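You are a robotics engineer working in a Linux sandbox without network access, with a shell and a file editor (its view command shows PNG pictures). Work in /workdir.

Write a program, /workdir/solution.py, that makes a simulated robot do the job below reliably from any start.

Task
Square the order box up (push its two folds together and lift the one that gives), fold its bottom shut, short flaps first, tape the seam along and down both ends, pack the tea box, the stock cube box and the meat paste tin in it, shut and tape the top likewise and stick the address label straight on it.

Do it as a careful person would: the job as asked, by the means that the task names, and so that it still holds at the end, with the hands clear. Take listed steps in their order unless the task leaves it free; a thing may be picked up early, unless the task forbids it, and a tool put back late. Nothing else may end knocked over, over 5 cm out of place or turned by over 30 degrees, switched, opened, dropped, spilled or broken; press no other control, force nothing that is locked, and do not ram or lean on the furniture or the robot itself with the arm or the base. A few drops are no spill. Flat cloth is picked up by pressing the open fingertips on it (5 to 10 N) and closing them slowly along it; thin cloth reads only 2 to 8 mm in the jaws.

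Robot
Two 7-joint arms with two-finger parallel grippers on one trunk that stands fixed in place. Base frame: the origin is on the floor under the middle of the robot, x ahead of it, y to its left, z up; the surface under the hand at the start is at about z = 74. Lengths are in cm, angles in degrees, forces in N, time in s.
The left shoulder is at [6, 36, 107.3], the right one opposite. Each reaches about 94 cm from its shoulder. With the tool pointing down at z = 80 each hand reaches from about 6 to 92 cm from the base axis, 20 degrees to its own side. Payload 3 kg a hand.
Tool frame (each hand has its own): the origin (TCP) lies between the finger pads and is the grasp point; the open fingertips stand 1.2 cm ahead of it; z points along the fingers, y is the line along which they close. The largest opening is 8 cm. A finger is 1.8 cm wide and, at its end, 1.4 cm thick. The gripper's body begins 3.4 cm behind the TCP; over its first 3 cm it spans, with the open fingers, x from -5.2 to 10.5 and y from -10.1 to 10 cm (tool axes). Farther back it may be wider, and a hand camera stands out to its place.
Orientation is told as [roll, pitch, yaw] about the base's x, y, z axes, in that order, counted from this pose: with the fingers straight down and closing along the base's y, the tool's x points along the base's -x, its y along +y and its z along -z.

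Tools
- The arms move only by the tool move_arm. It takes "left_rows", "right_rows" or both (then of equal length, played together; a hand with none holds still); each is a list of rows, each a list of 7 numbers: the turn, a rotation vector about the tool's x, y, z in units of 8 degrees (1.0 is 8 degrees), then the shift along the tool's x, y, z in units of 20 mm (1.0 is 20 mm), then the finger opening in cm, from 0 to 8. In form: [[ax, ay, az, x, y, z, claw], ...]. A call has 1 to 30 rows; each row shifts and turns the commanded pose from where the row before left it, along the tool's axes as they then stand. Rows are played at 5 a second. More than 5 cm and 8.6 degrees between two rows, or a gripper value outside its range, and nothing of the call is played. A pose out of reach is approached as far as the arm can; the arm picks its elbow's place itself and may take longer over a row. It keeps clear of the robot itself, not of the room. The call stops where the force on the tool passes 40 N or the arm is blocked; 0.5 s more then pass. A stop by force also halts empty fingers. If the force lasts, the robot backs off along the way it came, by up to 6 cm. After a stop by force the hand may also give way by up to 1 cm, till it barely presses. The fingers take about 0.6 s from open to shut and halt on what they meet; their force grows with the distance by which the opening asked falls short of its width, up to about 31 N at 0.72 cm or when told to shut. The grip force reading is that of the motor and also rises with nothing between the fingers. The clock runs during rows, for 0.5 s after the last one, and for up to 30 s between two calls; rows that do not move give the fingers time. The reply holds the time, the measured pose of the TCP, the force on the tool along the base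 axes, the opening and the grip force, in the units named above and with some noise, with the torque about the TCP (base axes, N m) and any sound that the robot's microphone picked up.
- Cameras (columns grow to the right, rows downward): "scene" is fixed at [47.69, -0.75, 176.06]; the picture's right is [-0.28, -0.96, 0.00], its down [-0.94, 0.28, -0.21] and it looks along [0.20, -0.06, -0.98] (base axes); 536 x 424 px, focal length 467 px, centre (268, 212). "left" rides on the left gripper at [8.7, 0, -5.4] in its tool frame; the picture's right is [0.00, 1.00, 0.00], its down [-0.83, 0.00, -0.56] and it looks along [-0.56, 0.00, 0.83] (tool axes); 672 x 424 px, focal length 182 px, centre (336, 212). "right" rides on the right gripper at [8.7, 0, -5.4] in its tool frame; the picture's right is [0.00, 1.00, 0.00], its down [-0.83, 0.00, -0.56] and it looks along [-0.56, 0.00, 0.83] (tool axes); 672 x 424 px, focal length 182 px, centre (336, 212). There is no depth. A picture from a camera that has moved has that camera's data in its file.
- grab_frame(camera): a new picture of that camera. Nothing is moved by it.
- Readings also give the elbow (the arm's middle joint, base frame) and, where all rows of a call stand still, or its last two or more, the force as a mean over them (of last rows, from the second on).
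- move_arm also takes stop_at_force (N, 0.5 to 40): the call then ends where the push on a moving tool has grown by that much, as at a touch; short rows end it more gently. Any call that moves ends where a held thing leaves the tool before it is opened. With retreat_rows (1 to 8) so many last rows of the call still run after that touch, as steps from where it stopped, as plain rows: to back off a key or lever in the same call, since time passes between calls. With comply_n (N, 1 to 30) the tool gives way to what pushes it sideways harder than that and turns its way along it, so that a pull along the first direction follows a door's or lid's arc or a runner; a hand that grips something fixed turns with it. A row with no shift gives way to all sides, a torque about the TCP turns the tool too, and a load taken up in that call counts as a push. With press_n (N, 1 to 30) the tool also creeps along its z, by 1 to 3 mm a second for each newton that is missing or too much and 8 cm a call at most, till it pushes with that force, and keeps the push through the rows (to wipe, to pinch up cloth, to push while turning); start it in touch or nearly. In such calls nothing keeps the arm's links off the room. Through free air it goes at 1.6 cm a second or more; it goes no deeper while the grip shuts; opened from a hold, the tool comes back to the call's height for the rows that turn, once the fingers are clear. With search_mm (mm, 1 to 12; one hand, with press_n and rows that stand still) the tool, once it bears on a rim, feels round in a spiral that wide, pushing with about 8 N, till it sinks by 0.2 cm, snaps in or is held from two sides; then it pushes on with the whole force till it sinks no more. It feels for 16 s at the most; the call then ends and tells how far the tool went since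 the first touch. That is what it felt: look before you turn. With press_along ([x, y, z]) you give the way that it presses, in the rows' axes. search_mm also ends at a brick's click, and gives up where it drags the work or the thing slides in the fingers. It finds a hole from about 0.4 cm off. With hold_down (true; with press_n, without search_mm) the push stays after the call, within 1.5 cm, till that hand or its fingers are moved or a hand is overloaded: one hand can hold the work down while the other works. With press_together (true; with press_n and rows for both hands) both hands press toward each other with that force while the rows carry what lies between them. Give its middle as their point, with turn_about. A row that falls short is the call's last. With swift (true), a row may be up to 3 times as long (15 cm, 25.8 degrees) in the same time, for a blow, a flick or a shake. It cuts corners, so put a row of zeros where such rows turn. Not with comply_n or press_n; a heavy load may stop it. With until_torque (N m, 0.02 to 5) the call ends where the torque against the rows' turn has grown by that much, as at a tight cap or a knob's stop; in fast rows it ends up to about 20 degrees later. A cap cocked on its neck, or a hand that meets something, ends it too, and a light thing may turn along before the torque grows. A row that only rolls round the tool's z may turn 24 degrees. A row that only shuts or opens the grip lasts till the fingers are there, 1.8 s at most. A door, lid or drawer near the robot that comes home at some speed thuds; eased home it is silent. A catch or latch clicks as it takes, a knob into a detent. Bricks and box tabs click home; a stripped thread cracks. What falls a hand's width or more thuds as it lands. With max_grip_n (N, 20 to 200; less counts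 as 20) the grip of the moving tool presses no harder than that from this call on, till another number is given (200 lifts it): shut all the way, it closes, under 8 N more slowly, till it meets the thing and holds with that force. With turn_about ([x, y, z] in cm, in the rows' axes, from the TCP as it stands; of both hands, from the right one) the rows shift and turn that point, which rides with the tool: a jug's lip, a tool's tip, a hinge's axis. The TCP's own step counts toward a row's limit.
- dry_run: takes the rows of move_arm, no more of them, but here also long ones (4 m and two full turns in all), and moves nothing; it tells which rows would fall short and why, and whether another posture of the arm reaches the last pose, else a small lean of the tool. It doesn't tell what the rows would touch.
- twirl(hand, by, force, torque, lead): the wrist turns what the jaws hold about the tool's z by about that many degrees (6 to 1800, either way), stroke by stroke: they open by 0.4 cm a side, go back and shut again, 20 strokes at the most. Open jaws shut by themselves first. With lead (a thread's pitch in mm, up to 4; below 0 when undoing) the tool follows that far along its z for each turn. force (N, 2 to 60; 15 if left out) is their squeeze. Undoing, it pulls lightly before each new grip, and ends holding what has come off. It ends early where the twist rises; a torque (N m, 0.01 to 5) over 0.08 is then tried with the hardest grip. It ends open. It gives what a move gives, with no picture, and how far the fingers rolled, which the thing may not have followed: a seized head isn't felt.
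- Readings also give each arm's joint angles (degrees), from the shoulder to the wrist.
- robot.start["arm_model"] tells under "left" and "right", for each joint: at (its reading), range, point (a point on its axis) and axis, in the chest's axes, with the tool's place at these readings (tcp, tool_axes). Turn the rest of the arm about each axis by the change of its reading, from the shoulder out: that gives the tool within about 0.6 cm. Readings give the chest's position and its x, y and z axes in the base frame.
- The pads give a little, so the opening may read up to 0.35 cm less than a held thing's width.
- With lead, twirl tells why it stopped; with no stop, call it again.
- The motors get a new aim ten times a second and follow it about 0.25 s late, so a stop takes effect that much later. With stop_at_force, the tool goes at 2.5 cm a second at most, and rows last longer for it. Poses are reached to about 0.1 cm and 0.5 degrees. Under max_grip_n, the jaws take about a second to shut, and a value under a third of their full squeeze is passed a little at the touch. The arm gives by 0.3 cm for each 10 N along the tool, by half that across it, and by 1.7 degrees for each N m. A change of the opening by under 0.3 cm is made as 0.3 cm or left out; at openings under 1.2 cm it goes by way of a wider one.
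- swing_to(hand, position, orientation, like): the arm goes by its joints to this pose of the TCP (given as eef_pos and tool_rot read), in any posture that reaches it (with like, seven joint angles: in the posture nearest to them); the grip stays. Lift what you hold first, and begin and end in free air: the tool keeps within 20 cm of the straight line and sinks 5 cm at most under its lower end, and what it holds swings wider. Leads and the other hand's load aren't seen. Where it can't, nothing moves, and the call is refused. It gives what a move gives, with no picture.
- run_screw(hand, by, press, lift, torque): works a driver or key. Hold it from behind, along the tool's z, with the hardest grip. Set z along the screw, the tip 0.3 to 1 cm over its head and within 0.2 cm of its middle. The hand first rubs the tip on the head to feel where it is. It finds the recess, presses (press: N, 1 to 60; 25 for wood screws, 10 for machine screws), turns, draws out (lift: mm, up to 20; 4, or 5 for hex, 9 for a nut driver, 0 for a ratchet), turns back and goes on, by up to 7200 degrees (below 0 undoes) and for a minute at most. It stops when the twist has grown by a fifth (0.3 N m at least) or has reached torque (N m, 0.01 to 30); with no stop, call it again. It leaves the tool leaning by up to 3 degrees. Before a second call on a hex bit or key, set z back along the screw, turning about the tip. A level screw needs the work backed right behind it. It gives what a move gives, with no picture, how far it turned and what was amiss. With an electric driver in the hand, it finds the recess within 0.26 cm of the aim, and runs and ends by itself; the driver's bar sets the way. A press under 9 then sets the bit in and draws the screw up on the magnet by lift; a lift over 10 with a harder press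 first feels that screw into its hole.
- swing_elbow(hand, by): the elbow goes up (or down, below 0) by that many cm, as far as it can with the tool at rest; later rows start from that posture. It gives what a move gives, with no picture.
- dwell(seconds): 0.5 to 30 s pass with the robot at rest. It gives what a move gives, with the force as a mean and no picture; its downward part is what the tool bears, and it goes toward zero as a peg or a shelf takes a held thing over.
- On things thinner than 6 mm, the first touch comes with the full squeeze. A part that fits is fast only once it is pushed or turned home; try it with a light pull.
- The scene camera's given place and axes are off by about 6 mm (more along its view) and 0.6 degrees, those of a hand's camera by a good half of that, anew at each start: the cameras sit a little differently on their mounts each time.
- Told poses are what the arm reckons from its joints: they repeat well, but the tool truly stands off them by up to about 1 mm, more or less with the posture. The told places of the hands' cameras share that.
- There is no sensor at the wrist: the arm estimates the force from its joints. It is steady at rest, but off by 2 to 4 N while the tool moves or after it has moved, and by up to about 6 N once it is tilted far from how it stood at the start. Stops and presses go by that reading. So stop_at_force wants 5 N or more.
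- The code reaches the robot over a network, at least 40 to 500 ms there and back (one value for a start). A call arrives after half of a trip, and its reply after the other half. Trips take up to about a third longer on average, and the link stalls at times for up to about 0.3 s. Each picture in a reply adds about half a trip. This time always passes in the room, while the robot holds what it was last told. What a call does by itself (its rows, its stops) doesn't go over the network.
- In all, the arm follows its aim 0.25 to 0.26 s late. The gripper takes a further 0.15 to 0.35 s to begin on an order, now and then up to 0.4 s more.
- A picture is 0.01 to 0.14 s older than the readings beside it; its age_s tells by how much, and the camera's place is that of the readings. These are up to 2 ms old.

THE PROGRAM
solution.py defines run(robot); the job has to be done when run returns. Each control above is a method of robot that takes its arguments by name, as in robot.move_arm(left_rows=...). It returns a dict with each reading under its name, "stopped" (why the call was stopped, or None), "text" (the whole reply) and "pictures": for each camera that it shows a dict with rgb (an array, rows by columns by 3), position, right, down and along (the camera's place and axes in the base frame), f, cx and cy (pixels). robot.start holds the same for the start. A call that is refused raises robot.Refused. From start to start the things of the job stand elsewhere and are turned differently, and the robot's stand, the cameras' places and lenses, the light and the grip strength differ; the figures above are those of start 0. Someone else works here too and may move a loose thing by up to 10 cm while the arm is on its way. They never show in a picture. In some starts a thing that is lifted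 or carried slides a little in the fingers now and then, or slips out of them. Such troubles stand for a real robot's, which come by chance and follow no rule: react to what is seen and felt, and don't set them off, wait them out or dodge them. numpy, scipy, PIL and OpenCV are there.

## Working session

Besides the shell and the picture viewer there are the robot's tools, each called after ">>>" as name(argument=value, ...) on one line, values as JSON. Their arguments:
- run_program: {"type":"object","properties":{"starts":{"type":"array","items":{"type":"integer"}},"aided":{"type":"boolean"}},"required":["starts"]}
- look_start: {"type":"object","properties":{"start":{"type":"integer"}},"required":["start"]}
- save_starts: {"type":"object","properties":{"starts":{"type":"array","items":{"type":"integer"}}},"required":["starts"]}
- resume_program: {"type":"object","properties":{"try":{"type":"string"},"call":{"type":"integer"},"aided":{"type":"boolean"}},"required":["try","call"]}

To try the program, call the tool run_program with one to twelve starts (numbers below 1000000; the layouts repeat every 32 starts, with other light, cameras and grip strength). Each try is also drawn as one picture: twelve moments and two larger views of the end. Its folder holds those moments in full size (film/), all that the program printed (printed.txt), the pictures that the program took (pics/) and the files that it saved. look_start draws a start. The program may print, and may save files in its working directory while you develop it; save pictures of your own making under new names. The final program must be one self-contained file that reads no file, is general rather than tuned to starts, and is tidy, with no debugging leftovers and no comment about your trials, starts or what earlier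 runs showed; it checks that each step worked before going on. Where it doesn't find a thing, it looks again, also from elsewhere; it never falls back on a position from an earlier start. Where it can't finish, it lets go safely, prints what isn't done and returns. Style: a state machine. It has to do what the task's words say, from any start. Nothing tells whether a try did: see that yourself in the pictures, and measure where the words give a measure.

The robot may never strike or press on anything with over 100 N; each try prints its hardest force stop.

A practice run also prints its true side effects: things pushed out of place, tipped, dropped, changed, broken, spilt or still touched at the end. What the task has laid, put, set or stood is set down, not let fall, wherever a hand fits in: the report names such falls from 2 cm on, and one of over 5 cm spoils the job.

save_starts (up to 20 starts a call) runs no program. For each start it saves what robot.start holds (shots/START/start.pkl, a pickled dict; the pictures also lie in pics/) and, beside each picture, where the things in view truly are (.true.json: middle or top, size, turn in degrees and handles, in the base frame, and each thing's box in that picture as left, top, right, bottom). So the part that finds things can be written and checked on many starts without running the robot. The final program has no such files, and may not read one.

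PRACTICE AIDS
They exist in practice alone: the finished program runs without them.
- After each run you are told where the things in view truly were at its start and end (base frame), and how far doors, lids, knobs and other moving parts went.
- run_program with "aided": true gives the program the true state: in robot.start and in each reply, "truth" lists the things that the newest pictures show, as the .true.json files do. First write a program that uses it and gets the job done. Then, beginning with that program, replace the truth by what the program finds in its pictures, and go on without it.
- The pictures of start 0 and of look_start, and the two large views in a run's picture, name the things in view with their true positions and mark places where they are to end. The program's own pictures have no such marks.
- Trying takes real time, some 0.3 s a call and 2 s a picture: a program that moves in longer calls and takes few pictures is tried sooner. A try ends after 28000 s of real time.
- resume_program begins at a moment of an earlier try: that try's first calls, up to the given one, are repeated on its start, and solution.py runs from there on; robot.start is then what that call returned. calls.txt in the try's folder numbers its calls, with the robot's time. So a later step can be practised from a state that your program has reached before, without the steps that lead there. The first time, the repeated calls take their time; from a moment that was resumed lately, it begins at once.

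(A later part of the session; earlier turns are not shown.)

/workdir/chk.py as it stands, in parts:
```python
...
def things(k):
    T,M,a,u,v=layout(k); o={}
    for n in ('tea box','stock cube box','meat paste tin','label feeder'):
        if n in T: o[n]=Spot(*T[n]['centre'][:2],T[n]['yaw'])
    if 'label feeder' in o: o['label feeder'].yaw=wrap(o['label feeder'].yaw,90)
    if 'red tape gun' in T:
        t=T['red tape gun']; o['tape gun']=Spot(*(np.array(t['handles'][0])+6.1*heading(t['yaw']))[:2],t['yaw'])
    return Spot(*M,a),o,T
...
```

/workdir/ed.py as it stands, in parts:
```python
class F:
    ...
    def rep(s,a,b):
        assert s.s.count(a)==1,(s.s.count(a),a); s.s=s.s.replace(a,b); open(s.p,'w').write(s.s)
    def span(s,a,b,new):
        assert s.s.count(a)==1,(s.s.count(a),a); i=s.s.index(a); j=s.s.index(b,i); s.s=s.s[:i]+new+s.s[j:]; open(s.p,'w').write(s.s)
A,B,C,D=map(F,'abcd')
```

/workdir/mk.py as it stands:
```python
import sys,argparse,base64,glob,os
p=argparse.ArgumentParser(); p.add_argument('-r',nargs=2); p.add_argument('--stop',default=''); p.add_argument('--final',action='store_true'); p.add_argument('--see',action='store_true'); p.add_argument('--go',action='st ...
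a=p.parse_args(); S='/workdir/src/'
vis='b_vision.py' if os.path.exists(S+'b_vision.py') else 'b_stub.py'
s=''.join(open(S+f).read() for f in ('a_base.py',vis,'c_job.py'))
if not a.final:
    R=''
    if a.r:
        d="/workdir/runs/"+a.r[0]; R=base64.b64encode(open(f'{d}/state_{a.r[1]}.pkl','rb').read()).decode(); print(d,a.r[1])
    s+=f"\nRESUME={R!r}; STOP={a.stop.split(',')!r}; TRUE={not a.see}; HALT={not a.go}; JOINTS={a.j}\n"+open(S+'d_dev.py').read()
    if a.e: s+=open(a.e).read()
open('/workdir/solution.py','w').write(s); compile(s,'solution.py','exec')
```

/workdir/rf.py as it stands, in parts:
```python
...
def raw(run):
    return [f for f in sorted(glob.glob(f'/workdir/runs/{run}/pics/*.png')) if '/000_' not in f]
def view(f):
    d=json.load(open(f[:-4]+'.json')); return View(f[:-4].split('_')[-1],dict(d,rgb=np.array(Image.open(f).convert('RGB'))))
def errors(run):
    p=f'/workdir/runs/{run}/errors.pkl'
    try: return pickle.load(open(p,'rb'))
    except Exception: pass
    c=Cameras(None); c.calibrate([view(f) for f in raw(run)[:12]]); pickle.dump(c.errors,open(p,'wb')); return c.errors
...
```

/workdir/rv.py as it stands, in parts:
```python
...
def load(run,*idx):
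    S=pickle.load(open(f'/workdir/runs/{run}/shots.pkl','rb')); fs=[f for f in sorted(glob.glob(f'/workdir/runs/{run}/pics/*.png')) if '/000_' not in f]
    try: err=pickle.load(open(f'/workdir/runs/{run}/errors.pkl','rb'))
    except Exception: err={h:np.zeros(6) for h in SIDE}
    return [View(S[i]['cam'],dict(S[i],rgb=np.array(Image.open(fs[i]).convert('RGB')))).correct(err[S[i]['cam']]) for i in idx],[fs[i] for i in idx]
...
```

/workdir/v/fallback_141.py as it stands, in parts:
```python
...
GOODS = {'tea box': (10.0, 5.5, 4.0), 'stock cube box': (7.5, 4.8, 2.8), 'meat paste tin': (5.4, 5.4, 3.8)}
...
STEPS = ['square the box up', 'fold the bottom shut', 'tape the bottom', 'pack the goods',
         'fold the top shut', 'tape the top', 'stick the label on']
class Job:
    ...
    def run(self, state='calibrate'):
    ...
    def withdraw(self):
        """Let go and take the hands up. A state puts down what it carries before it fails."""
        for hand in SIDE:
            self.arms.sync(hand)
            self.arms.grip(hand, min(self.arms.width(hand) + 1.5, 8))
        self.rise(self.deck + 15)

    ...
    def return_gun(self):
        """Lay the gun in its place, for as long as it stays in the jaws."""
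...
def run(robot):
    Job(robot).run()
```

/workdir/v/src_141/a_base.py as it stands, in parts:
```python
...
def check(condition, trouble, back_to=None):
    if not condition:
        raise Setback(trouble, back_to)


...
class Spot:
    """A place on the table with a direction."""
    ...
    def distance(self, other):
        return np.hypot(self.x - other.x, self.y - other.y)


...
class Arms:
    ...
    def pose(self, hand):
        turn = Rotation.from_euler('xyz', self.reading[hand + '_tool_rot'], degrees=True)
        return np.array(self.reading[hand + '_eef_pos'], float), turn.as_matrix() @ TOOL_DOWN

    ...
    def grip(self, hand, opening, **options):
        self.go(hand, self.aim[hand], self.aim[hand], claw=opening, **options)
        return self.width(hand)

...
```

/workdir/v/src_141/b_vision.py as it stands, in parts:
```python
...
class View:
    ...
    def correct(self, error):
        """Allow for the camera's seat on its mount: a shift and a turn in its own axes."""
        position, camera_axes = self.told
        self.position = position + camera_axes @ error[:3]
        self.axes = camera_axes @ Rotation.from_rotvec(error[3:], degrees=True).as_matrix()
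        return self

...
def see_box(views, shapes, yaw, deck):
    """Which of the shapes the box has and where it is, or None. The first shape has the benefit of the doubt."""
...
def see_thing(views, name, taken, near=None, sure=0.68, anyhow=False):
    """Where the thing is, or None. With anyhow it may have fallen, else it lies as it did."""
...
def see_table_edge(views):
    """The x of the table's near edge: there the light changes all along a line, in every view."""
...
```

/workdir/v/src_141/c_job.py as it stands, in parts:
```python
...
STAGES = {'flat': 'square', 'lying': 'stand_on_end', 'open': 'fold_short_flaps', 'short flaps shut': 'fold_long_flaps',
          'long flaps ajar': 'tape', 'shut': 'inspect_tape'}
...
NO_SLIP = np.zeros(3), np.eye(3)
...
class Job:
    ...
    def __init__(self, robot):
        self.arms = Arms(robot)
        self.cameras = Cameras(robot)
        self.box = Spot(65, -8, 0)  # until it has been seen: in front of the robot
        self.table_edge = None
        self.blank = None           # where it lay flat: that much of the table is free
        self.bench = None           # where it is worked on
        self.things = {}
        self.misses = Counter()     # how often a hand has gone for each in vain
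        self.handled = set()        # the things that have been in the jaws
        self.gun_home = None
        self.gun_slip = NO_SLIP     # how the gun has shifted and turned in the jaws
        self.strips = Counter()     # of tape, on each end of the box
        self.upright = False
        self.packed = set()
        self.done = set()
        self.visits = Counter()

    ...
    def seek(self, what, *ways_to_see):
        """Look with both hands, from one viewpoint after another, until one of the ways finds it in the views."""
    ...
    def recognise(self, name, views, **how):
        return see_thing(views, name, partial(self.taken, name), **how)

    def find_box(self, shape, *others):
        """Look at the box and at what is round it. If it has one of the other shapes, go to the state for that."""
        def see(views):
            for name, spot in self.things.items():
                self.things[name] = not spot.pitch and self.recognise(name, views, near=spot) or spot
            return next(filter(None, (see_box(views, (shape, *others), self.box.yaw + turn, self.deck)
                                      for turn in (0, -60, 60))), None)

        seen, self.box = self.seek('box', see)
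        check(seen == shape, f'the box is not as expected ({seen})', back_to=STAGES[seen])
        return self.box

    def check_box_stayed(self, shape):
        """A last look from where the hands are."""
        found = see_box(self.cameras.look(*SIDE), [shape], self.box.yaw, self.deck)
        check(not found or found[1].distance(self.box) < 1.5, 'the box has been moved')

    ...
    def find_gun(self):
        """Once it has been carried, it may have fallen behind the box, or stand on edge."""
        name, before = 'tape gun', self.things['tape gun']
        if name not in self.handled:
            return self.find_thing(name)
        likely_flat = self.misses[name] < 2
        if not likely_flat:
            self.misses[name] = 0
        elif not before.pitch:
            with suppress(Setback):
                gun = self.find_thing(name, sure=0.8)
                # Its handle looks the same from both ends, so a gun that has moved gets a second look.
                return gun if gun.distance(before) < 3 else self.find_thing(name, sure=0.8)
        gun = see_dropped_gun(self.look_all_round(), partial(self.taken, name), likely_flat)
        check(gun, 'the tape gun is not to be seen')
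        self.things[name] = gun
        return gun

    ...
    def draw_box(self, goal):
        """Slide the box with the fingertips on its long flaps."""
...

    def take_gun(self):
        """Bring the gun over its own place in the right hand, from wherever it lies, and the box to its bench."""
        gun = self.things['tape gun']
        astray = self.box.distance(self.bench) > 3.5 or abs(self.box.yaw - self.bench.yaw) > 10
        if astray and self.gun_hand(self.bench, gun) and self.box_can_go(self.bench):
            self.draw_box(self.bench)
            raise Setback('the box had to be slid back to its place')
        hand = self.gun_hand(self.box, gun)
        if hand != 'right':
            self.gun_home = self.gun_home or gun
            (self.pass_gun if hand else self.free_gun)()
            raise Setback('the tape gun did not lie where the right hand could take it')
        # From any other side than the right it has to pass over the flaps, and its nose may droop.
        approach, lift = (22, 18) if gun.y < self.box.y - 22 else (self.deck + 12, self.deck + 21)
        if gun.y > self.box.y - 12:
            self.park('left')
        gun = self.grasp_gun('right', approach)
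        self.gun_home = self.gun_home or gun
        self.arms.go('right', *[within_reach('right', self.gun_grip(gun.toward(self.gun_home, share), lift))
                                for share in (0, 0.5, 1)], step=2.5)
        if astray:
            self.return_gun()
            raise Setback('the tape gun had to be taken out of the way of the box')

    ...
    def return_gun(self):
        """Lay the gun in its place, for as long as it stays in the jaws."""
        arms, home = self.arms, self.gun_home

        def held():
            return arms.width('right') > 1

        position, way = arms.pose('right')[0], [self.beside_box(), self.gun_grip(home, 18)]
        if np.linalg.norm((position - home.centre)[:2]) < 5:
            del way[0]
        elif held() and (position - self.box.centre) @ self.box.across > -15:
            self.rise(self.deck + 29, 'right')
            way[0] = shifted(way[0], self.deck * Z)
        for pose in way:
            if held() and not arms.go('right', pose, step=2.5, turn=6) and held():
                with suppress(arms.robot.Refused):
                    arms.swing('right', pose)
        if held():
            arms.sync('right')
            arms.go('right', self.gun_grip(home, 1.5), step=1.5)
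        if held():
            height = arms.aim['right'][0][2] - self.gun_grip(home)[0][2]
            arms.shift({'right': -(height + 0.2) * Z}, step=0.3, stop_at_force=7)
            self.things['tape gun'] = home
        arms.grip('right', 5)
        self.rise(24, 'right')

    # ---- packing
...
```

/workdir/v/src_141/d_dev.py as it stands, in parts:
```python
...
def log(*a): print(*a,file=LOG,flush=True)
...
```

```bash
cd /workdir && cat rf.py ed.py fin.py ver.py; ls runs | grep -E "start(26|58|90|122|154|218|250)$"; ls shots | tr '\n' ' '; sed -n 1,60p src/a_base.py | grep -n "import" 
```

```text
# views from a final-build run (pics + json)
from rv import *
import json
def raw(run):
    return [f for f in sorted(glob.glob(f'/workdir/runs/{run}/pics/*.png')) if '/000_' not in f]
def view(f):
    d=json.load(open(f[:-4]+'.json')); return View(f[:-4].split('_')[-1],dict(d,rgb=np.array(Image.open(f).convert('RGB'))))
def errors(run):
    p=f'/workdir/runs/{run}/errors.pkl'
    try: return pickle.load(open(p,'rb'))
    except Exception: pass
    c=Cameras(None); c.calibrate([view(f) for f in raw(run)[:12]]); pickle.dump(c.errors,open(p,'wb')); return c.errors
def views(run,*nums):
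    e=errors(run); fs=[f for n in nums for f in raw(run) if f.split('/')[-1].startswith('%03d_'%n)]
    return [(lambda v:v.correct(e[v.hand]))(view(f)) for f in fs],fs
def zoom(vs,fs,point,faces=None,size=40,out='/workdir/v/a.png',maps=()):
    tiles=[]
    for v,f in zip(vs,fs):
        c=v.project(np.array(point,float)); x,y=int(c[0])-size,int(c[1])-size; k=160//size
        im=np.array(Image.open(f).convert('RGB').crop((x,y,x+2*size,y+2*size)).resize((320,320),Image.BICUBIC)); col=[im]
        if faces:
            for face in faces: cv2.polylines(im,[np.round((v.project(face)-(x,y)+.5)*160/size*8).astype(np.int32)],True,(0,255,255),1,cv2.LINE_AA,3)
        for m in maps: col.append(np.array(Image.fromarray((v.colour_map(m)*255).astype(np.uint8)).convert('RGB').crop((x,y,x+2*size,y+2*size)).resize((320,320))))
        tiles.append(np.vstack(col))
    Image.fromarray(np.hstack(tiles)).save(out)
class F:
    def __init__(s,n): s.p='/workdir/src/'+{'a':'a_base','b':'b_vision','c':'c_job','d':'d_dev'}[n]+'.py'; s.s=open(s.p).read()
    def rep(s,a,b):
        assert s.s.count(a)==1,(s.s.count(a),a); s.s=s.s.replace(a,b); open(s.p,'w').write(s.s)
    def span(s,a,b,new):
        assert s.s.count(a)==1,(s.s.count(a),a); i=s.s.index(a); j=s.s.index(b,i); s.s=s.s[:i]+new+s.s[j:]; open(s.p,'w').write(s.s)
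A,B,C,D=map(F,'abcd')
# montage of the end states: last film frame of each run
import sys,glob
from PIL import Image,ImageDraw
runs=sorted(glob.glob(f'/workdir/runs/{sys.argv[1]}_*')); W,H=400,316
out=Image.new('RGB',(W*4,H*((len(runs)+3)//4)))
for i,r in enumerate(runs):
    im=Image.open(sorted(glob.glob(r+'/film/*.png'))[-1]).convert('RGB').resize((W,H),Image.LANCZOS); ImageDraw.Draw(im).text((4,4),r.split('start')[-1],fill=(255,255,0)); out.paste(im,(W*(i%4),H*(i//4)))
out.save('/workdir/v/a.png')
# per run: bottom tape (near end view), last in-box view, top tape (near end view), final view -- crops from the program's pictures
import sys,glob,json,numpy as np
from PIL import Image,ImageDraw
runs=sorted(glob.glob(f'/workdir/runs/{sys.argv[1]}_*'))
if len(sys.argv)>2: runs=[r for r in runs if r.split('start')[-1] in sys.argv[2:]]
W,H=200,150; rows=[]
for r in runs:
    fs=[f for f in sorted(glob.glob(r+'/pics/*.png')) if '/000_' not in f]; J=[json.load(open(f[:-4]+'.json')) for f in fs]
    P=np.array([j['position'] for j in J]); A=np.array([j['along'] for j in J]); left=np.array([f.endswith('left.png') for f in fs])
    near=[i for i in range(len(fs)) if left[i] and P[i,0]<36 and P[i,2]<108 and i>14]
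    bot=[i for i in near if P[i,2]>100]; top=[i for i in near if P[i,2]<=100]
    inb=[i for i in range(14,len(fs)) if left[i] and abs(P[i,2]-106.4)<.3 and A[i,1]<-.3 and P[i,1]<12]
    tiles=[]
    for idx,boxc in ((bot,(200,140,440,320)),(inb,(216,40,456,220)),(top,(200,140,440,320)),([len(fs)-1],(300,30,540,210))):
        t=Image.open(fs[idx[-1]]).convert('RGB').crop(boxc).rotate(180).resize((W,H),Image.LANCZOS) if idx else Image.new('RGB',(W,H))
        tiles.append(np.array(t))
    row=Image.fromarray(np.hstack(tiles)); ImageDraw.Draw(row).text((2,2),r.split('start')[-1],fill=(255,255,0)); rows.append(np.array(row))
if len(rows)%2: rows.append(rows[0]*0)
Image.fromarray(np.vstack([np.hstack(rows[i:i+2]) for i in range(0,len(rows),2)])).save('/workdir/v/a.png')
085_start58
097_start122
106_start154
112_start218
120_start26
121_start26
124_start26
125_start26
132_start250
139_start26
0 1 10 11 12 13 14 15 16 17 18 19 2 20 21 22 23 24 25 26 27 28 29 3 30 31 4 5 6 7 8 9 9:from collections import Counter
10:from contextlib import suppress
11:from dataclasses import dataclass, replace
12:from functools import partial
13:from itertools import combinations, islice, product, takewhile
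15:import cv2
16:import numpy as np
17:from numpy.lib.stride_tricks import sliding_window_view
18:from scipy.ndimage import map_coordinates
19:from scipy.optimize import least_squares
20:from scipy.spatial.transform import Rotation
```

```bash
cd /workdir && python - <<'E'
from ed import *
C.rep("""        self.gun_home = None
        self.gun_slip = NO_SLIP     # how""","""        self.gun_home = None
        self.gun_lost = None        # where it left the jaws, until it is found
        self.gun_slip = NO_SLIP     # how""")
C.span("    def find_box(self, shape, *others):","    def check_box_stayed",'''    def look_at_box(self, *shapes):
        """Look at the box and at what is round it. Returns which of the shapes it has."""
        def see(views):
            for name, spot in self.things.items():
                self.things[name] = not spot.pitch and self.recognise(name, views, near=spot) or spot
            return next(filter(None, (see_box(views, shapes, self.box.yaw + turn, self.deck)
                                      for turn in (0, -60, 60))), None)

        seen, self.box = self.seek('box', see)
        return seen

    def find_box(self, shape, *others):
        """If the box has one of the other shapes, go to the state for that."""
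        seen = self.look_at_box(shape, *others)
        check(seen == shape, f'the box is not as expected ({seen})', back_to=STAGES[seen])
        return self.box

''')
C.rep("""        check(gun, 'the tape gun is not to be seen')
""","""        if not gun and self.gun_lost:
            self.uncover_gun()
        check(gun, 'the tape gun is not to be seen')
""")
C.rep("""    def take_gun(self):
""",'''    def uncover_gun(self):
        """Slide the box away from where the gun was lost: it may prop the gun up, or hide it."""
        self.look_at_box('long flaps ajar', 'shut')
        places = [replace(self.bench, y=self.bench.y + aside) for aside in range(-15, 16, 3)]
        goal = max([self.box, *filter(self.box_can_go, places)], key=self.gun_lost.distance)
        if goal.distance(self.box) > 2:
            self.draw_box(goal)
        self.gun_lost = None

    def take_gun(self):
''')
C.rep("""            self.things['tape gun'] = home
        arms.grip('right', 5)
""","""            self.things['tape gun'] = home
        self.gun_lost = None if held() else Spot(*arms.pose('right')[0][:2], 0)
        arms.grip('right', 5)
""")
C.rep("# where it left the jaws, until it is found","# where it has left the jaws unasked")
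E
diff v/src_141/c_job.py src/c_job.py; grep -n "class Spot" -A45 src/a_base.py src/b_vision.py | cut -d- -f3- | head -60
python - <<'E'
import json,glob
for f in sorted(glob.glob('/workdir/shots/26/pics/*scene.true.json')):
    T=json.load(open(f)); T=T if isinstance(T,list) else T.get('things',T)
    for t in T:
        if not t['name'].startswith('order box '): print({k:t[k] for k in t if k in('name','centre','yaw','handles')})
E
cd /workdir && python - <<'E'
from rf import *
print({k:np.array(v).tolist() for k,v in errors('143_start282').items()})
c=errors('143_start282'); vs=[view(f) for f in raw('143_start282')[:12]]; vs=[v.correct(c[v.hand]) for v in vs]
print(see_table_edge(vs))
vs=[view(f) for f in raw('143_start282')[12:14]]; vs=[v.correct(c[v.hand]) for v in vs]
print(see_box(vs,['flat'],0,18.87))
for n in ('tape gun','label feeder'): print(n,see_thing(vs,n,lambda s:False))
E
```

```text
145a146
>         self.gun_lost = None        # where it has left the jaws unasked
218,219c219,220
<     def find_box(self, shape, *others):
<         """Look at the box and at what is round it. If it has one of the other shapes, go to the state for that."""
---
>     def look_at_box(self, *shapes):
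>         """Look at the box and at what is round it. Returns which of the shapes it has."""
223c224
<             return next(filter(None, (see_box(views, (shape, *others), self.box.yaw + turn, self.deck)
---
>             return next(filter(None, (see_box(views, shapes, self.box.yaw + turn, self.deck)
226a228,232
>         return seen
> 
>     def find_box(self, shape, *others):
>         """If the box has one of the other shapes, go to the state for that."""
>         seen = self.look_at_box(shape, *others)
255a262,263
>         if not gun and self.gun_lost:
>             self.uncover_gun()
765a774,782
>     def uncover_gun(self):
>         """Slide the box away from where the gun was lost: it may prop the gun up, or hide it."""
>         self.look_at_box('long flaps ajar', 'shut')
>         places = [replace(self.bench, y=self.bench.y + aside) for aside in range(-15, 16, 3)]
>         goal = max([self.box, *filter(self.box_can_go, places)], key=self.gun_lost.distance)
>         if goal.distance(self.box) > 2:
>             self.draw_box(goal)
>         self.gun_lost = None
> 
996a1014
>         self.gun_lost = None if held() else Spot(*arms.pose('right')[0][:2], 0)
src/a_base.py:112:class Spot:
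    """A place on the table with a direction."""
    x: float
    y: float
    yaw: float
    fallen: bool = False  # what is there lies on another side than it should
    pitch: int = 0        # if it is the tape gun standing on edge: how far it has tipped nose first over its roll

    @property
    def centre(self):
        return np.array([self.x, self.y, TABLE])

    @property
    def along(self):
        return heading(self.yaw)

    @property
    def across(self):
        return heading(self.yaw + 90)

    def point(self, along=0.0, across=0.0, up=0.0):
        return self.centre + along * self.along + across * self.across + up * Z

    def moved(self, along=0.0, across=0.0):
        return Spot(*self.point(along, across)[:2], self.yaw)

    def toward(self, other, share):
        return Spot(*np.array([1 - share, share]) @ [(spot.x, spot.y, spot.yaw) for spot in (self, other)])

    def distance(self, other):
        return np.hypot(self.x - other.x, self.y - other.y)


# ------------------------------------------------------------------ motion

class Arms:
    """Turns paths of poses into rows and keeps the latest readings."""

    def __init__(self, robot):
        self.robot = robot
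        self.reading = robot.start
        self.claw = {hand: 8.0 for hand in SIDE}
        self.aim = {hand: self.pose(hand) for hand in SIDE}
        self.heard = ''

    def pose(self, hand):
{'name': 'tea box', 'centre': [56.4, 26.5, 76.0], 'yaw': -145.0}
{'name': 'stock cube box', 'centre': [66.0, -31.5, 75.4], 'yaw': -4.0}
{'name': 'meat paste tin', 'centre': [56.0, -29.0, 75.9], 'yaw': -40.0}
{'name': 'address label', 'centre': [69.5, 33.0, 81.5], 'yaw': -90.0}
{'name': 'label feeder', 'centre': [72.1, 33.0, 77.7], 'yaw': -90.0}
{'left': [-0.09580096214171649, -0.15469490648064416, -0.34808744038767303, -0.40062609848162184, 0.14397243248656977, -0.25623120419368267], 'right': [0.17024522546248563, -0.13987982094950344, 0.5758518970380448, -0.07073318815804994, -0.029481666542695347, 0.18876396956025676]}
44.5
('flat', Spot(x=np.float64(63.40540163460252), y=np.float64(-3.7372945241353297), yaw=np.float64(-0.09110340427749009), fallen=False, pitch=0))
tape gun Spot(x=np.float64(63.90247774690278), y=np.float64(-47.24920210627599), yaw=np.float64(9.966560917938608), fallen=False, pitch=0)
label feeder Spot(x=np.float64(72.37494005239418), y=np.float64(32.98580275986502), yaw=np.float64(0.3500591398005038), fallen=False, pitch=0)
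```

```bash
cd /workdir && cat > e282.py <<'E'

def experiment(job,spy):
    job.cameras.errors={h:np.array(v) for h,v in {'left': [-0.0958,-0.1547,-0.3481,-0.4006,0.1440,-0.2562], 'right': [0.1702,-0.1399,0.5759,-0.0707,-0.0295,0.1888]}.items()}
    job.table_edge=44.5; job.blank=Spot(63.4,-3.7,0); job.bench=Spot(62,-7,-12); job.box=Spot(62,-7,-12)
    job.gun_home=Spot(63.9,-47.2,10); job.things={'tape gun':job.gun_home,'label feeder':Spot(72.4,33,0.4)}
    job.handled={'tape gun',*GOODS}; job.packed=set(GOODS); job.upright=True; job.done=set(STEPS[:5]); job.strips['bottom']=1
    job.return_gun(); log('lost',job.gun_lost); job.withdraw()
    job.run('tape')
E
python mk.py --go --see -e e282.py
```

```text
(no output)
```

>>> resume_program(try="143_start282", call=357, aided=true)

```text
start 282: the program ran to its end; ended at 1748 s after 520 calls; force stops 0; side effects: none; picture: runs/144_start282/film.png
truly, at the start (base frame, cm): order box middle [63.5, 4.5, 74.2], turned -90.0 degrees; tea box middle [56.4, 26.5, 76.0], turned -145.0 degrees; order box inside top [59.0, 4.5, 82.8], turned -90.0 degrees; stock cube box middle [66.0, -31.5, 75.4], turned -4.0 degrees; meat paste tin middle [56.0, -29.0, 75.9], turned -40.0 degrees; address label middle [69.5, 33.0, 81.5], turned -90.0 degrees; order box back bottom flap middle [54.1, -12.5, 75.2], turned to 0.0 degrees (shut 90.0, open 0.0); order box back wall middle [63.5, -12.5, 75.2], turned to 178.0 degrees (shut 90.0, open 0.0); order box left bottom flap middle [54.5, 8.0, 74.9], turned to 0.0 degrees (shut 90.0, open 0.0); label feeder middle [72.1, 33.0, 77.7], turned -90.0 degrees; red tape gun middle [66.9, -45.1, 76.9], turned 10.0 degrees; order box left wall middle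 [63.5, 8.0, 74.9], turned to 2.0 degrees (shut 90.0, open 0.0); order box back top flap middle [72.9, -12.5, 75.2], turned to 0.0 degrees (shut 90.0, open 0.0); order box front bottom flap middle [54.1, 4.5, 74.2], turned to 0.0 degrees (shut 90.0, open 0.0); order box left top flap middle [72.5, 8.0, 74.9], turned to 0.0 degrees (shut 90.0, open 0.0); order box front top flap middle [72.9, 4.5, 74.2], turned to 0.0 degrees (shut 90.0, open 0.0)
truly, at the end (base frame, cm): order box middle [60.5, -15.5, 79.2], turned 169.0 degrees; tea box middle [63.3, -10.7, 76.6], turned 79.0 degrees; meat paste tin middle [64.3, -2.0, 76.4], turned -1.0 degrees; address label middle [69.5, 33.0, 81.5], turned -90.0 degrees; order box front top flap middle [61.1, -12.1, 86.9], turned to 53.4 degrees (shut 90.0, open 0.0); order box back top flap middle [62.7, -1.8, 86.9], turned to 53.3 degrees (shut 90.0, open 0.0); red tape gun middle [69.2, -25.2, 81.7], turned -76.0 degrees; order box right top flap middle [54.2, -5.4, 84.0], turned to 88.5 degrees (shut 90.0, open 0.0); order box left top flap middle [69.7, -8.6, 83.3], turned to 98.7 degrees (shut 90.0, open 0.0); order box back wall middle [63.4, 1.6, 79.2], turned to 91.4 degrees (shut 90.0, open 0.0); order box right wall middle [50.0, -4.6, 79.2], turned to 88.6 degrees (shut 90.0, open 0.0); label feeder middle [72.1, 33.0, 77.7], turned -90.0 degrees; order box left bottom flap middle [69.6, -8.6, 74.5], turned to 89.7 degrees (shut 90.0, open 0.0); order box back bottom flap middle [62.6, -2.6, 74.2], turned to 90.0 degrees (shut 90.0, open 0.0)
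truly, parts that move: order box back bottom flap turns from 90 (shut) to 0 (open) degrees: 0 at the start, 0 to 90.4 on the way, 90 at the end; order box back wall turns from 90 (shut) to 0 (open) degrees: 178 at the start, 47.8 to 178 on the way, 91.4 at the end; order box left bottom flap turns from 90 (shut) to 0 (open) degrees: 0 at the start, 0 to 156.2 on the way, 89.7 at the end; order box left wall turns from 90 (shut) to 0 (open) degrees: 2 at the start, 2 to 132.2 on the way, 88.6 at the end; order box back top flap turns from 90 (shut) to 0 (open) degrees: 0 at the start, -0.6 to 90.3 on the way, 53.3 at the end; order box front bottom flap turns from 90 (shut) to 0 (open) degrees: 0 at the start, -0.1 to 90.4 on the way, 90 at the end; order box left top flap turns from 90 (shut) to 0 (open) degrees: 0 at the start, 0 to 172 on the way, 98.7 at the end; order box front top flap turns from 90 (shut) to 0 (open) degrees: 0 at the start, -0.9 to 90.3 on the way, 53.4 at the end
tape: the tape gun is not to be seen
tape: the tape gun is not to be seen
tape: the box had to be slid back to its place
tape: the tape gun is not to be seen
tape: the tape gun is not to be seen
tape: the tape gun is not to be seen
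tape: the tape gun is not to be seen
tape: the tape gun did not lie where the right hand could take it
tape: the tape gun is not to be seen
tape: the tape gun is not to be seen
tape: the tape gun is not to be seen
tape: the tape gun is not to be seen
Not done: tape the top, stick the label on, put the tape gun back
```

```bash
cd /workdir; grep -vE "^[0-9]+ t[0-9]+ l.* r" runs/144_start282/log.txt | cut -c1-260 | head -120
```

```text
1 t672 r[60.0,-37.4,28.0] F[0,2,-1] w4.98  
2 t673 r[60.0,-37.4,28.0] F[0,2,-1] w4.98  
lost Spot(x=np.float64(60.04), y=np.float64(-37.4), yaw=0, fallen=False, pitch=0)
3 t674 l[49.1,14.6,39.0] F[0,1,-1] w7.96  
4 t675 r[60.0,-37.4,28.0] F[0,2,-1] w6.48  
== tape call 5 t676
   THING p0 tape gun None [0.47,0.0][0.58,0.0]  ([69.2, -25.4, 81.8], -76.0, 90)
   THING p2 tape gun None [0.52,0.0][0.56,0.0]  ([69.2, -25.4, 81.8], -76.0, 90)
   THING p4 tape gun None [0.62,0.0][0.65,0.0]  ([69.2, -25.4, 81.8], -76.0, 90)
   THING p6 tape gun None [0.35,0.3][0.28,0.52]  ([69.2, -25.4, 81.8], -76.0, 90)
   THING p8 tape gun None [0.0,0.48][0.0,0.51]  ([69.2, -25.4, 81.8], -76.0, 90)
   THING p10 tape gun None [0.02,0.46][0.68,0.0]  ([69.2, -25.4, 81.8], -76.0, 90)
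   DROPPED p12 None [0.07, 0.07, 0.06, 0.06, 0.21, 0.21, 0.13, 0.13, 0.13, 0.12] ([69.2, -25.4, 81.8], -76.0, 90, [[67.4, -18.1, 87.6]])
43 swing right [4, -32, 6, 148, 0, 45, 10]
   things tape[0.32,0.0]- label[0.89,0.67]err[0.0,0.2,-89.6]
   BOX p24 long flaps ajar -> long flaps ajar[62.0,-6.9,-12.1] [0.8,0.68][0.68,0.47] err[0.0,0.1,-0.7] bbf90 btf43 fbf90 ftf45 lbf90 ltf99 lw89 rtf88 ([60.4, -15.5, 79.2], 169.0, 90)
46 t767 r[42.0,-58.0,39.8] F[0,2,2] w7.97  
47 t769 l[53.6,-5.1,22.0] F[0,0,-1] w7.96  
48 t772 l[53.8,-5.3,12.3] F[2,-1,10] w7.87  
49 t773 l[53.8,-5.3,12.1] F[0,1,11] w7.84  
50 t774 l[53.8,-5.3,11.8] F[0,1,12] w7.82  
51 t775 l[53.8,-5.3,11.8] F[1,0,15] w7.82  
52 t775 l[53.8,-5.3,11.8] F[0,1,20] w7.82  
53 t782 l[53.8,9.0,11.8] F[0,-10,23] w7.82  
54 t783 l[53.9,9.6,24.6] F[0,-2,0] w7.96  
SETBACK the tape gun is not to be seen
55 t784 l[53.9,9.6,24.6] F[1,-1,0] w7.96  
56 t785 r[42.0,-58.0,39.8] F[0,3,2] w7.97  
== tape call 57 t786
   THING p26 tape gun None [0.43,0.0][0.57,0.0]  ([69.2, -25.2, 81.7], -76.0, 90)
   THING p28 tape gun None [0.59,0.0][0.8,0.0]  ([69.2, -25.2, 81.7], -76.0, 90)
   THING p30 tape gun None [0.44,0.0][0.59,0.0]  ([69.2, -25.2, 81.7], -76.0, 90)
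   THING p32 tape gun None [0.26,0.37][0.58,0.0]  ([69.2, -25.2, 81.7], -76.0, 90)
   THING p34 tape gun None [0.52,0.0][0.77,0.0]  ([69.2, -25.2, 81.7], -76.0, 90)
   THING p36 tape gun None [0.52,0.3][0.55,0.51]  ([69.2, -25.2, 81.7], -76.0, 90)
   DROPPED p38 None [0.07, 0.06, 0.06, 0.06, 0.25, 0.25, 0.15, 0.14, 0.09, 0.09] ([69.2, -25.2, 81.7], -76.0, 90, [[67.4, -17.8, 87.3]])
SETBACK the tape gun is not to be seen
94 t866 l[57.9,16.1,37.9] F[0,0,-1] w7.96  
95 t867 r[57.9,-23.9,38.0] F[0,1,0] w7.97  
== tape call 96 t868
98 swing left [8, -33, 0, 148, -4, 45, 11]
   THING p50 tape gun None [0.44,0.0][0.54,0.0]  ([69.2, -25.2, 81.7], -76.0, 90)
   THING p52 tape gun [67.3,-39.4,164.0,1.0] [0.64,0.0][0.91,0.0] err[14.9,-5.4,60.0] ([69.2, -25.2, 81.7], -76.0, 90)
   THING p54 tape gun None [0.1,0.43][0.05,0.49]  ([69.2, -25.2, 81.7], -76.0, 90)
   THING p56 tape gun None [0.54,0.0][0.77,0.0]  ([69.2, -25.2, 81.7], -76.0, 90)
   THING p58 tape gun None [0.04,0.48][0.06,0.54]  ([69.2, -25.2, 81.7], -76.0, 90)
   THING p60 tape gun None [0.07,0.46][0.05,0.5]  ([69.2, -25.2, 81.7], -76.0, 90)
   THING p62 tape gun [67.3,-39.4,164.0,1.0] [0.48,0.0][0.85,0.0] err[14.8,-5.4,60.0] ([69.2, -25.2, 81.7], -76.0, 90)
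   things tape[0.58,0.0]- label[0.99,0.75]err[-0.0,0.2,89.6]
   BOX p64 long flaps ajar -> long flaps ajar[62.0,8.0,-12.7] [0.91,0.91][0.55,0.41][0.88,0.8] err[0.1,0.2,-0.6] bbf90 btf53 fbf90 ftf53 lbf90 ltf99 lw89 rtf88 ([60.3, -0.7, 79.2], 168.0, 90)
122 t911 r[41.8,-57.8,40.0] F[0,2,0] w7.97  
123 t912 l[53.9,9.9,22.0] F[0,-1,0] w7.96  
124 t915 l[54.1,9.8,12.3] F[-1,0,11] w7.88  
125 t916 l[54.1,9.8,12.0] F[-2,0,12] w7.84  
126 t917 l[54.1,9.8,11.8] F[-1,0,13] w7.82  
127 t918 l[54.1,9.8,11.8] F[-3,1,18] w7.82  
128 t919 l[54.1,9.8,11.8] F[-3,1,18] w7.82  
129 t920 l[54.1,9.8,11.8] F[-3,2,21] w7.82  
130 t926 l[54.1,-5.1,11.8] F[0,9,18] w7.82  
131 t927 l[54.0,-5.3,24.8] F[2,-1,-1] w7.96  
SETBACK the box had to be slid back to its place
132 t928 l[54.0,-5.3,24.8] F[1,-1,0] w7.96  
133 t930 r[41.8,-57.9,40.0] F[2,2,1] w7.97  
== tape call 134 t932
   THING p66 tape gun None [0.37,0.05][0.62,0.0]  ([69.2, -25.2, 81.7], -76.0, 90)
   THING p68 tape gun None [0.39,0.0][0.55,0.0]  ([69.2, -25.2, 81.7], -76.0, 90)
   THING p70 tape gun None [0.02,0.46][0.69,0.0]  ([69.2, -25.2, 81.7], -76.0, 90)
   THING p72 tape gun None [0.37,0.31][0.0,0.56]  ([69.2, -25.2, 81.7], -76.0, 90)
   THING p74 tape gun None [0.0,0.48][0.0,0.54]  ([69.2, -25.2, 81.7], -76.0, 90)
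   THING p76 tape gun None [0.21,0.33][0.8,0.01]  ([69.2, -25.2, 81.7], -76.0, 90)
   DROPPED p78 None [0.07, 0.06, 0.06, 0.07, 0.23, 0.23, 0.13, 0.13, 0.11, 0.07] ([69.2, -25.2, 81.7], -76.0, 90, [[67.4, -17.8, 87.3]])
SETBACK the tape gun is not to be seen
171 t1013 l[58.1,16.0,38.0] F[0,1,-2] w7.96  
172 t1014 r[58.0,-24.0,37.9] F[-1,1,2] w7.97  
== tape call 173 t1015
   THING p90 tape gun None [0.35,0.05][0.65,0.0]  ([69.2, -25.2, 81.7], -76.0, 90)
   THING p92 tape gun None [0.37,0.0][0.53,0.0]  ([69.2, -25.2, 81.7], -76.0, 90)
   THING p94 tape gun None [0.02,0.47][0.68,0.0]  ([69.2, -25.2, 81.7], -76.0, 90)
   THING p96 tape gun None [0.41,0.31][0.0,0.55]  ([69.2, -25.2, 81.7], -76.0, 90)
   THING p98 tape gun None [0.0,0.46][0.0,0.55]  ([69.2, -25.2, 81.7], -76.0, 90)
   THING p100 tape gun None [0.0,0.45][0.02,0.57]  ([69.2, -25.2, 81.7], -76.0, 90)
   DROPPED p102 None [0.07, 0.06, 0.08, 0.07, 0.22, 0.22, 0.11, 0.11, 0.08, 0.07] ([69.2, -25.2, 81.7], -76.0, 90, [[67.4, -17.8, 87.3]])
SETBACK the tape gun is not to be seen
210 t1097 l[58.0,16.0,37.9] F[0,1,-1] w7.96  
211 t1098 r[58.0,-24.1,38.0] F[-2,3,-1] w7.97  
== tape call 212 t1099
214 swing right [4, -32, 6, 148, 0, 45, 9]
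   THING p114 tape gun None [0.39,0.02][0.69,0.0]  ([69.2, -25.2, 81.7], -76.0, 90)
   THING p116 tape gun None [0.39,0.0][0.52,0.0]  ([69.2, -25.2, 81.7], -76.0, 90)
   THING p118 tape gun None [0.02,0.46][0.67,0.0]  ([69.2, -25.2, 81.7], -76.0, 90)
   THING p120 tape gun None [0.36,0.28][0.0,0.59]  ([69.2, -25.2, 81.7], -76.0, 90)
   THING p122 tape gun None [0.0,0.47][0.0,0.54]  ([69.2, -25.2, 81.7], -76.0, 90)
   THING p124 tape gun [81.5,-22.5,59.5,1.0] [0.18,0.33][0.83,0.01] err[1.9,12.5,-44.5] ([69.2, -25.2, 81.7], -76.0, 90)
   THING p126 tape gun None [0.25,0.31][0.0,0.55]  ([69.2, -25.2, 81.7], -76.0, 90)
   THING p128 tape gun None [0.0,0.45][0.0,0.53]  ([69.2, -25.2, 81.7], -76.0, 90)
   THING p130 tape gun None [0.0,0.45][0.03,0.59]  ([69.2, -25.2, 81.7], -76.0, 90)
   THING p132 tape gun None [0.37,0.29][0.41,0.59]  ([69.2, -25.2, 81.7], -76.0, 90)
   THING p134 tape gun None [0.0,0.47][0.0,0.53]  ([69.2, -25.2, 81.7], -76.0, 90)
   THING p136 tape gun None [0.02,0.47][0.02,0.6]  ([69.2, -25.2, 81.7], -76.0, 90)
   DROPPED p138 None [0.07, 0.06, 0.06, 0.06, 0.23, 0.23, 0.15, 0.13, 0.11, 0.09] ([69.2, -25.2, 81.7], -76.0, 90, [[67.4, -17.8, 87.3]])
SETBACK the tape gun is not to be seen
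268 t1215 l[58.0,16.0,38.0] F[1,-1,0] w7.96  
269 t1216 r[58.0,-24.1,38.0] F[2,2,2] w7.97  
== tape call 270 t1217
272 swing left [6, -25, 21, 140, 0, 46, 26]
   THING p150 tape gun None [0.25,0.29][0.0,0.59]  ([69.2, -25.2, 81.7], -76.0, 90)
   THING p152 tape gun None [0.0,0.46][0.0,0.51]  ([69.2, -25.2, 81.7], -76.0, 90)
   THING p154 tape gun None [0.18,0.35][0.02,0.59]  ([69.2, -25.2, 81.7], -76.0, 90)
   THING p156 tape gun None [0.38,0.29][0.56,0.57]  ([69.2, -25.2, 81.7], -76.0, 90)
   THING p158 tape gun None [0.0,0.47][0.0,0.57]  ([69.2, -25.2, 81.7], -76.0, 90)
   THING p160 tape gun None [0.02,0.47][0.38,0.49]  ([69.2, -25.2, 81.7], -76.0, 90)
   DROPPED p162 None [0.07, 0.07, 0.07, 0.07, 0.21, 0.21, 0.16, 0.14, 0.13, 0.13] ([69.2, -25.2, 81.7], -76.0, 90, [[67.4, -17.8, 87.3]])
SETBACK the tape gun is not to be seen
308 t1301 l[58.1,16.0,38.0] F[0,0,-1] w7.96  
309 t1302 r[58.1,-24.0,37.9] F[0,1,1] w7.97  
== tape call 310 t1302
312 swing right [4, -32, 6, 148, 0, 45, 10]
   THING p174 tape gun None [0.25,0.29][0.0,0.53]  ([69.2, -25.2, 81.7], -76.0, 90)
   THING p176 tape gun None [0.0,0.46][0.0,0.55]  ([69.2, -25.2, 81.7], -76.0, 90)
   THING p178 tape gun None [0.0,0.46][0.03,0.56]  ([69.2, -25.2, 81.7], -76.0, 90)
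```

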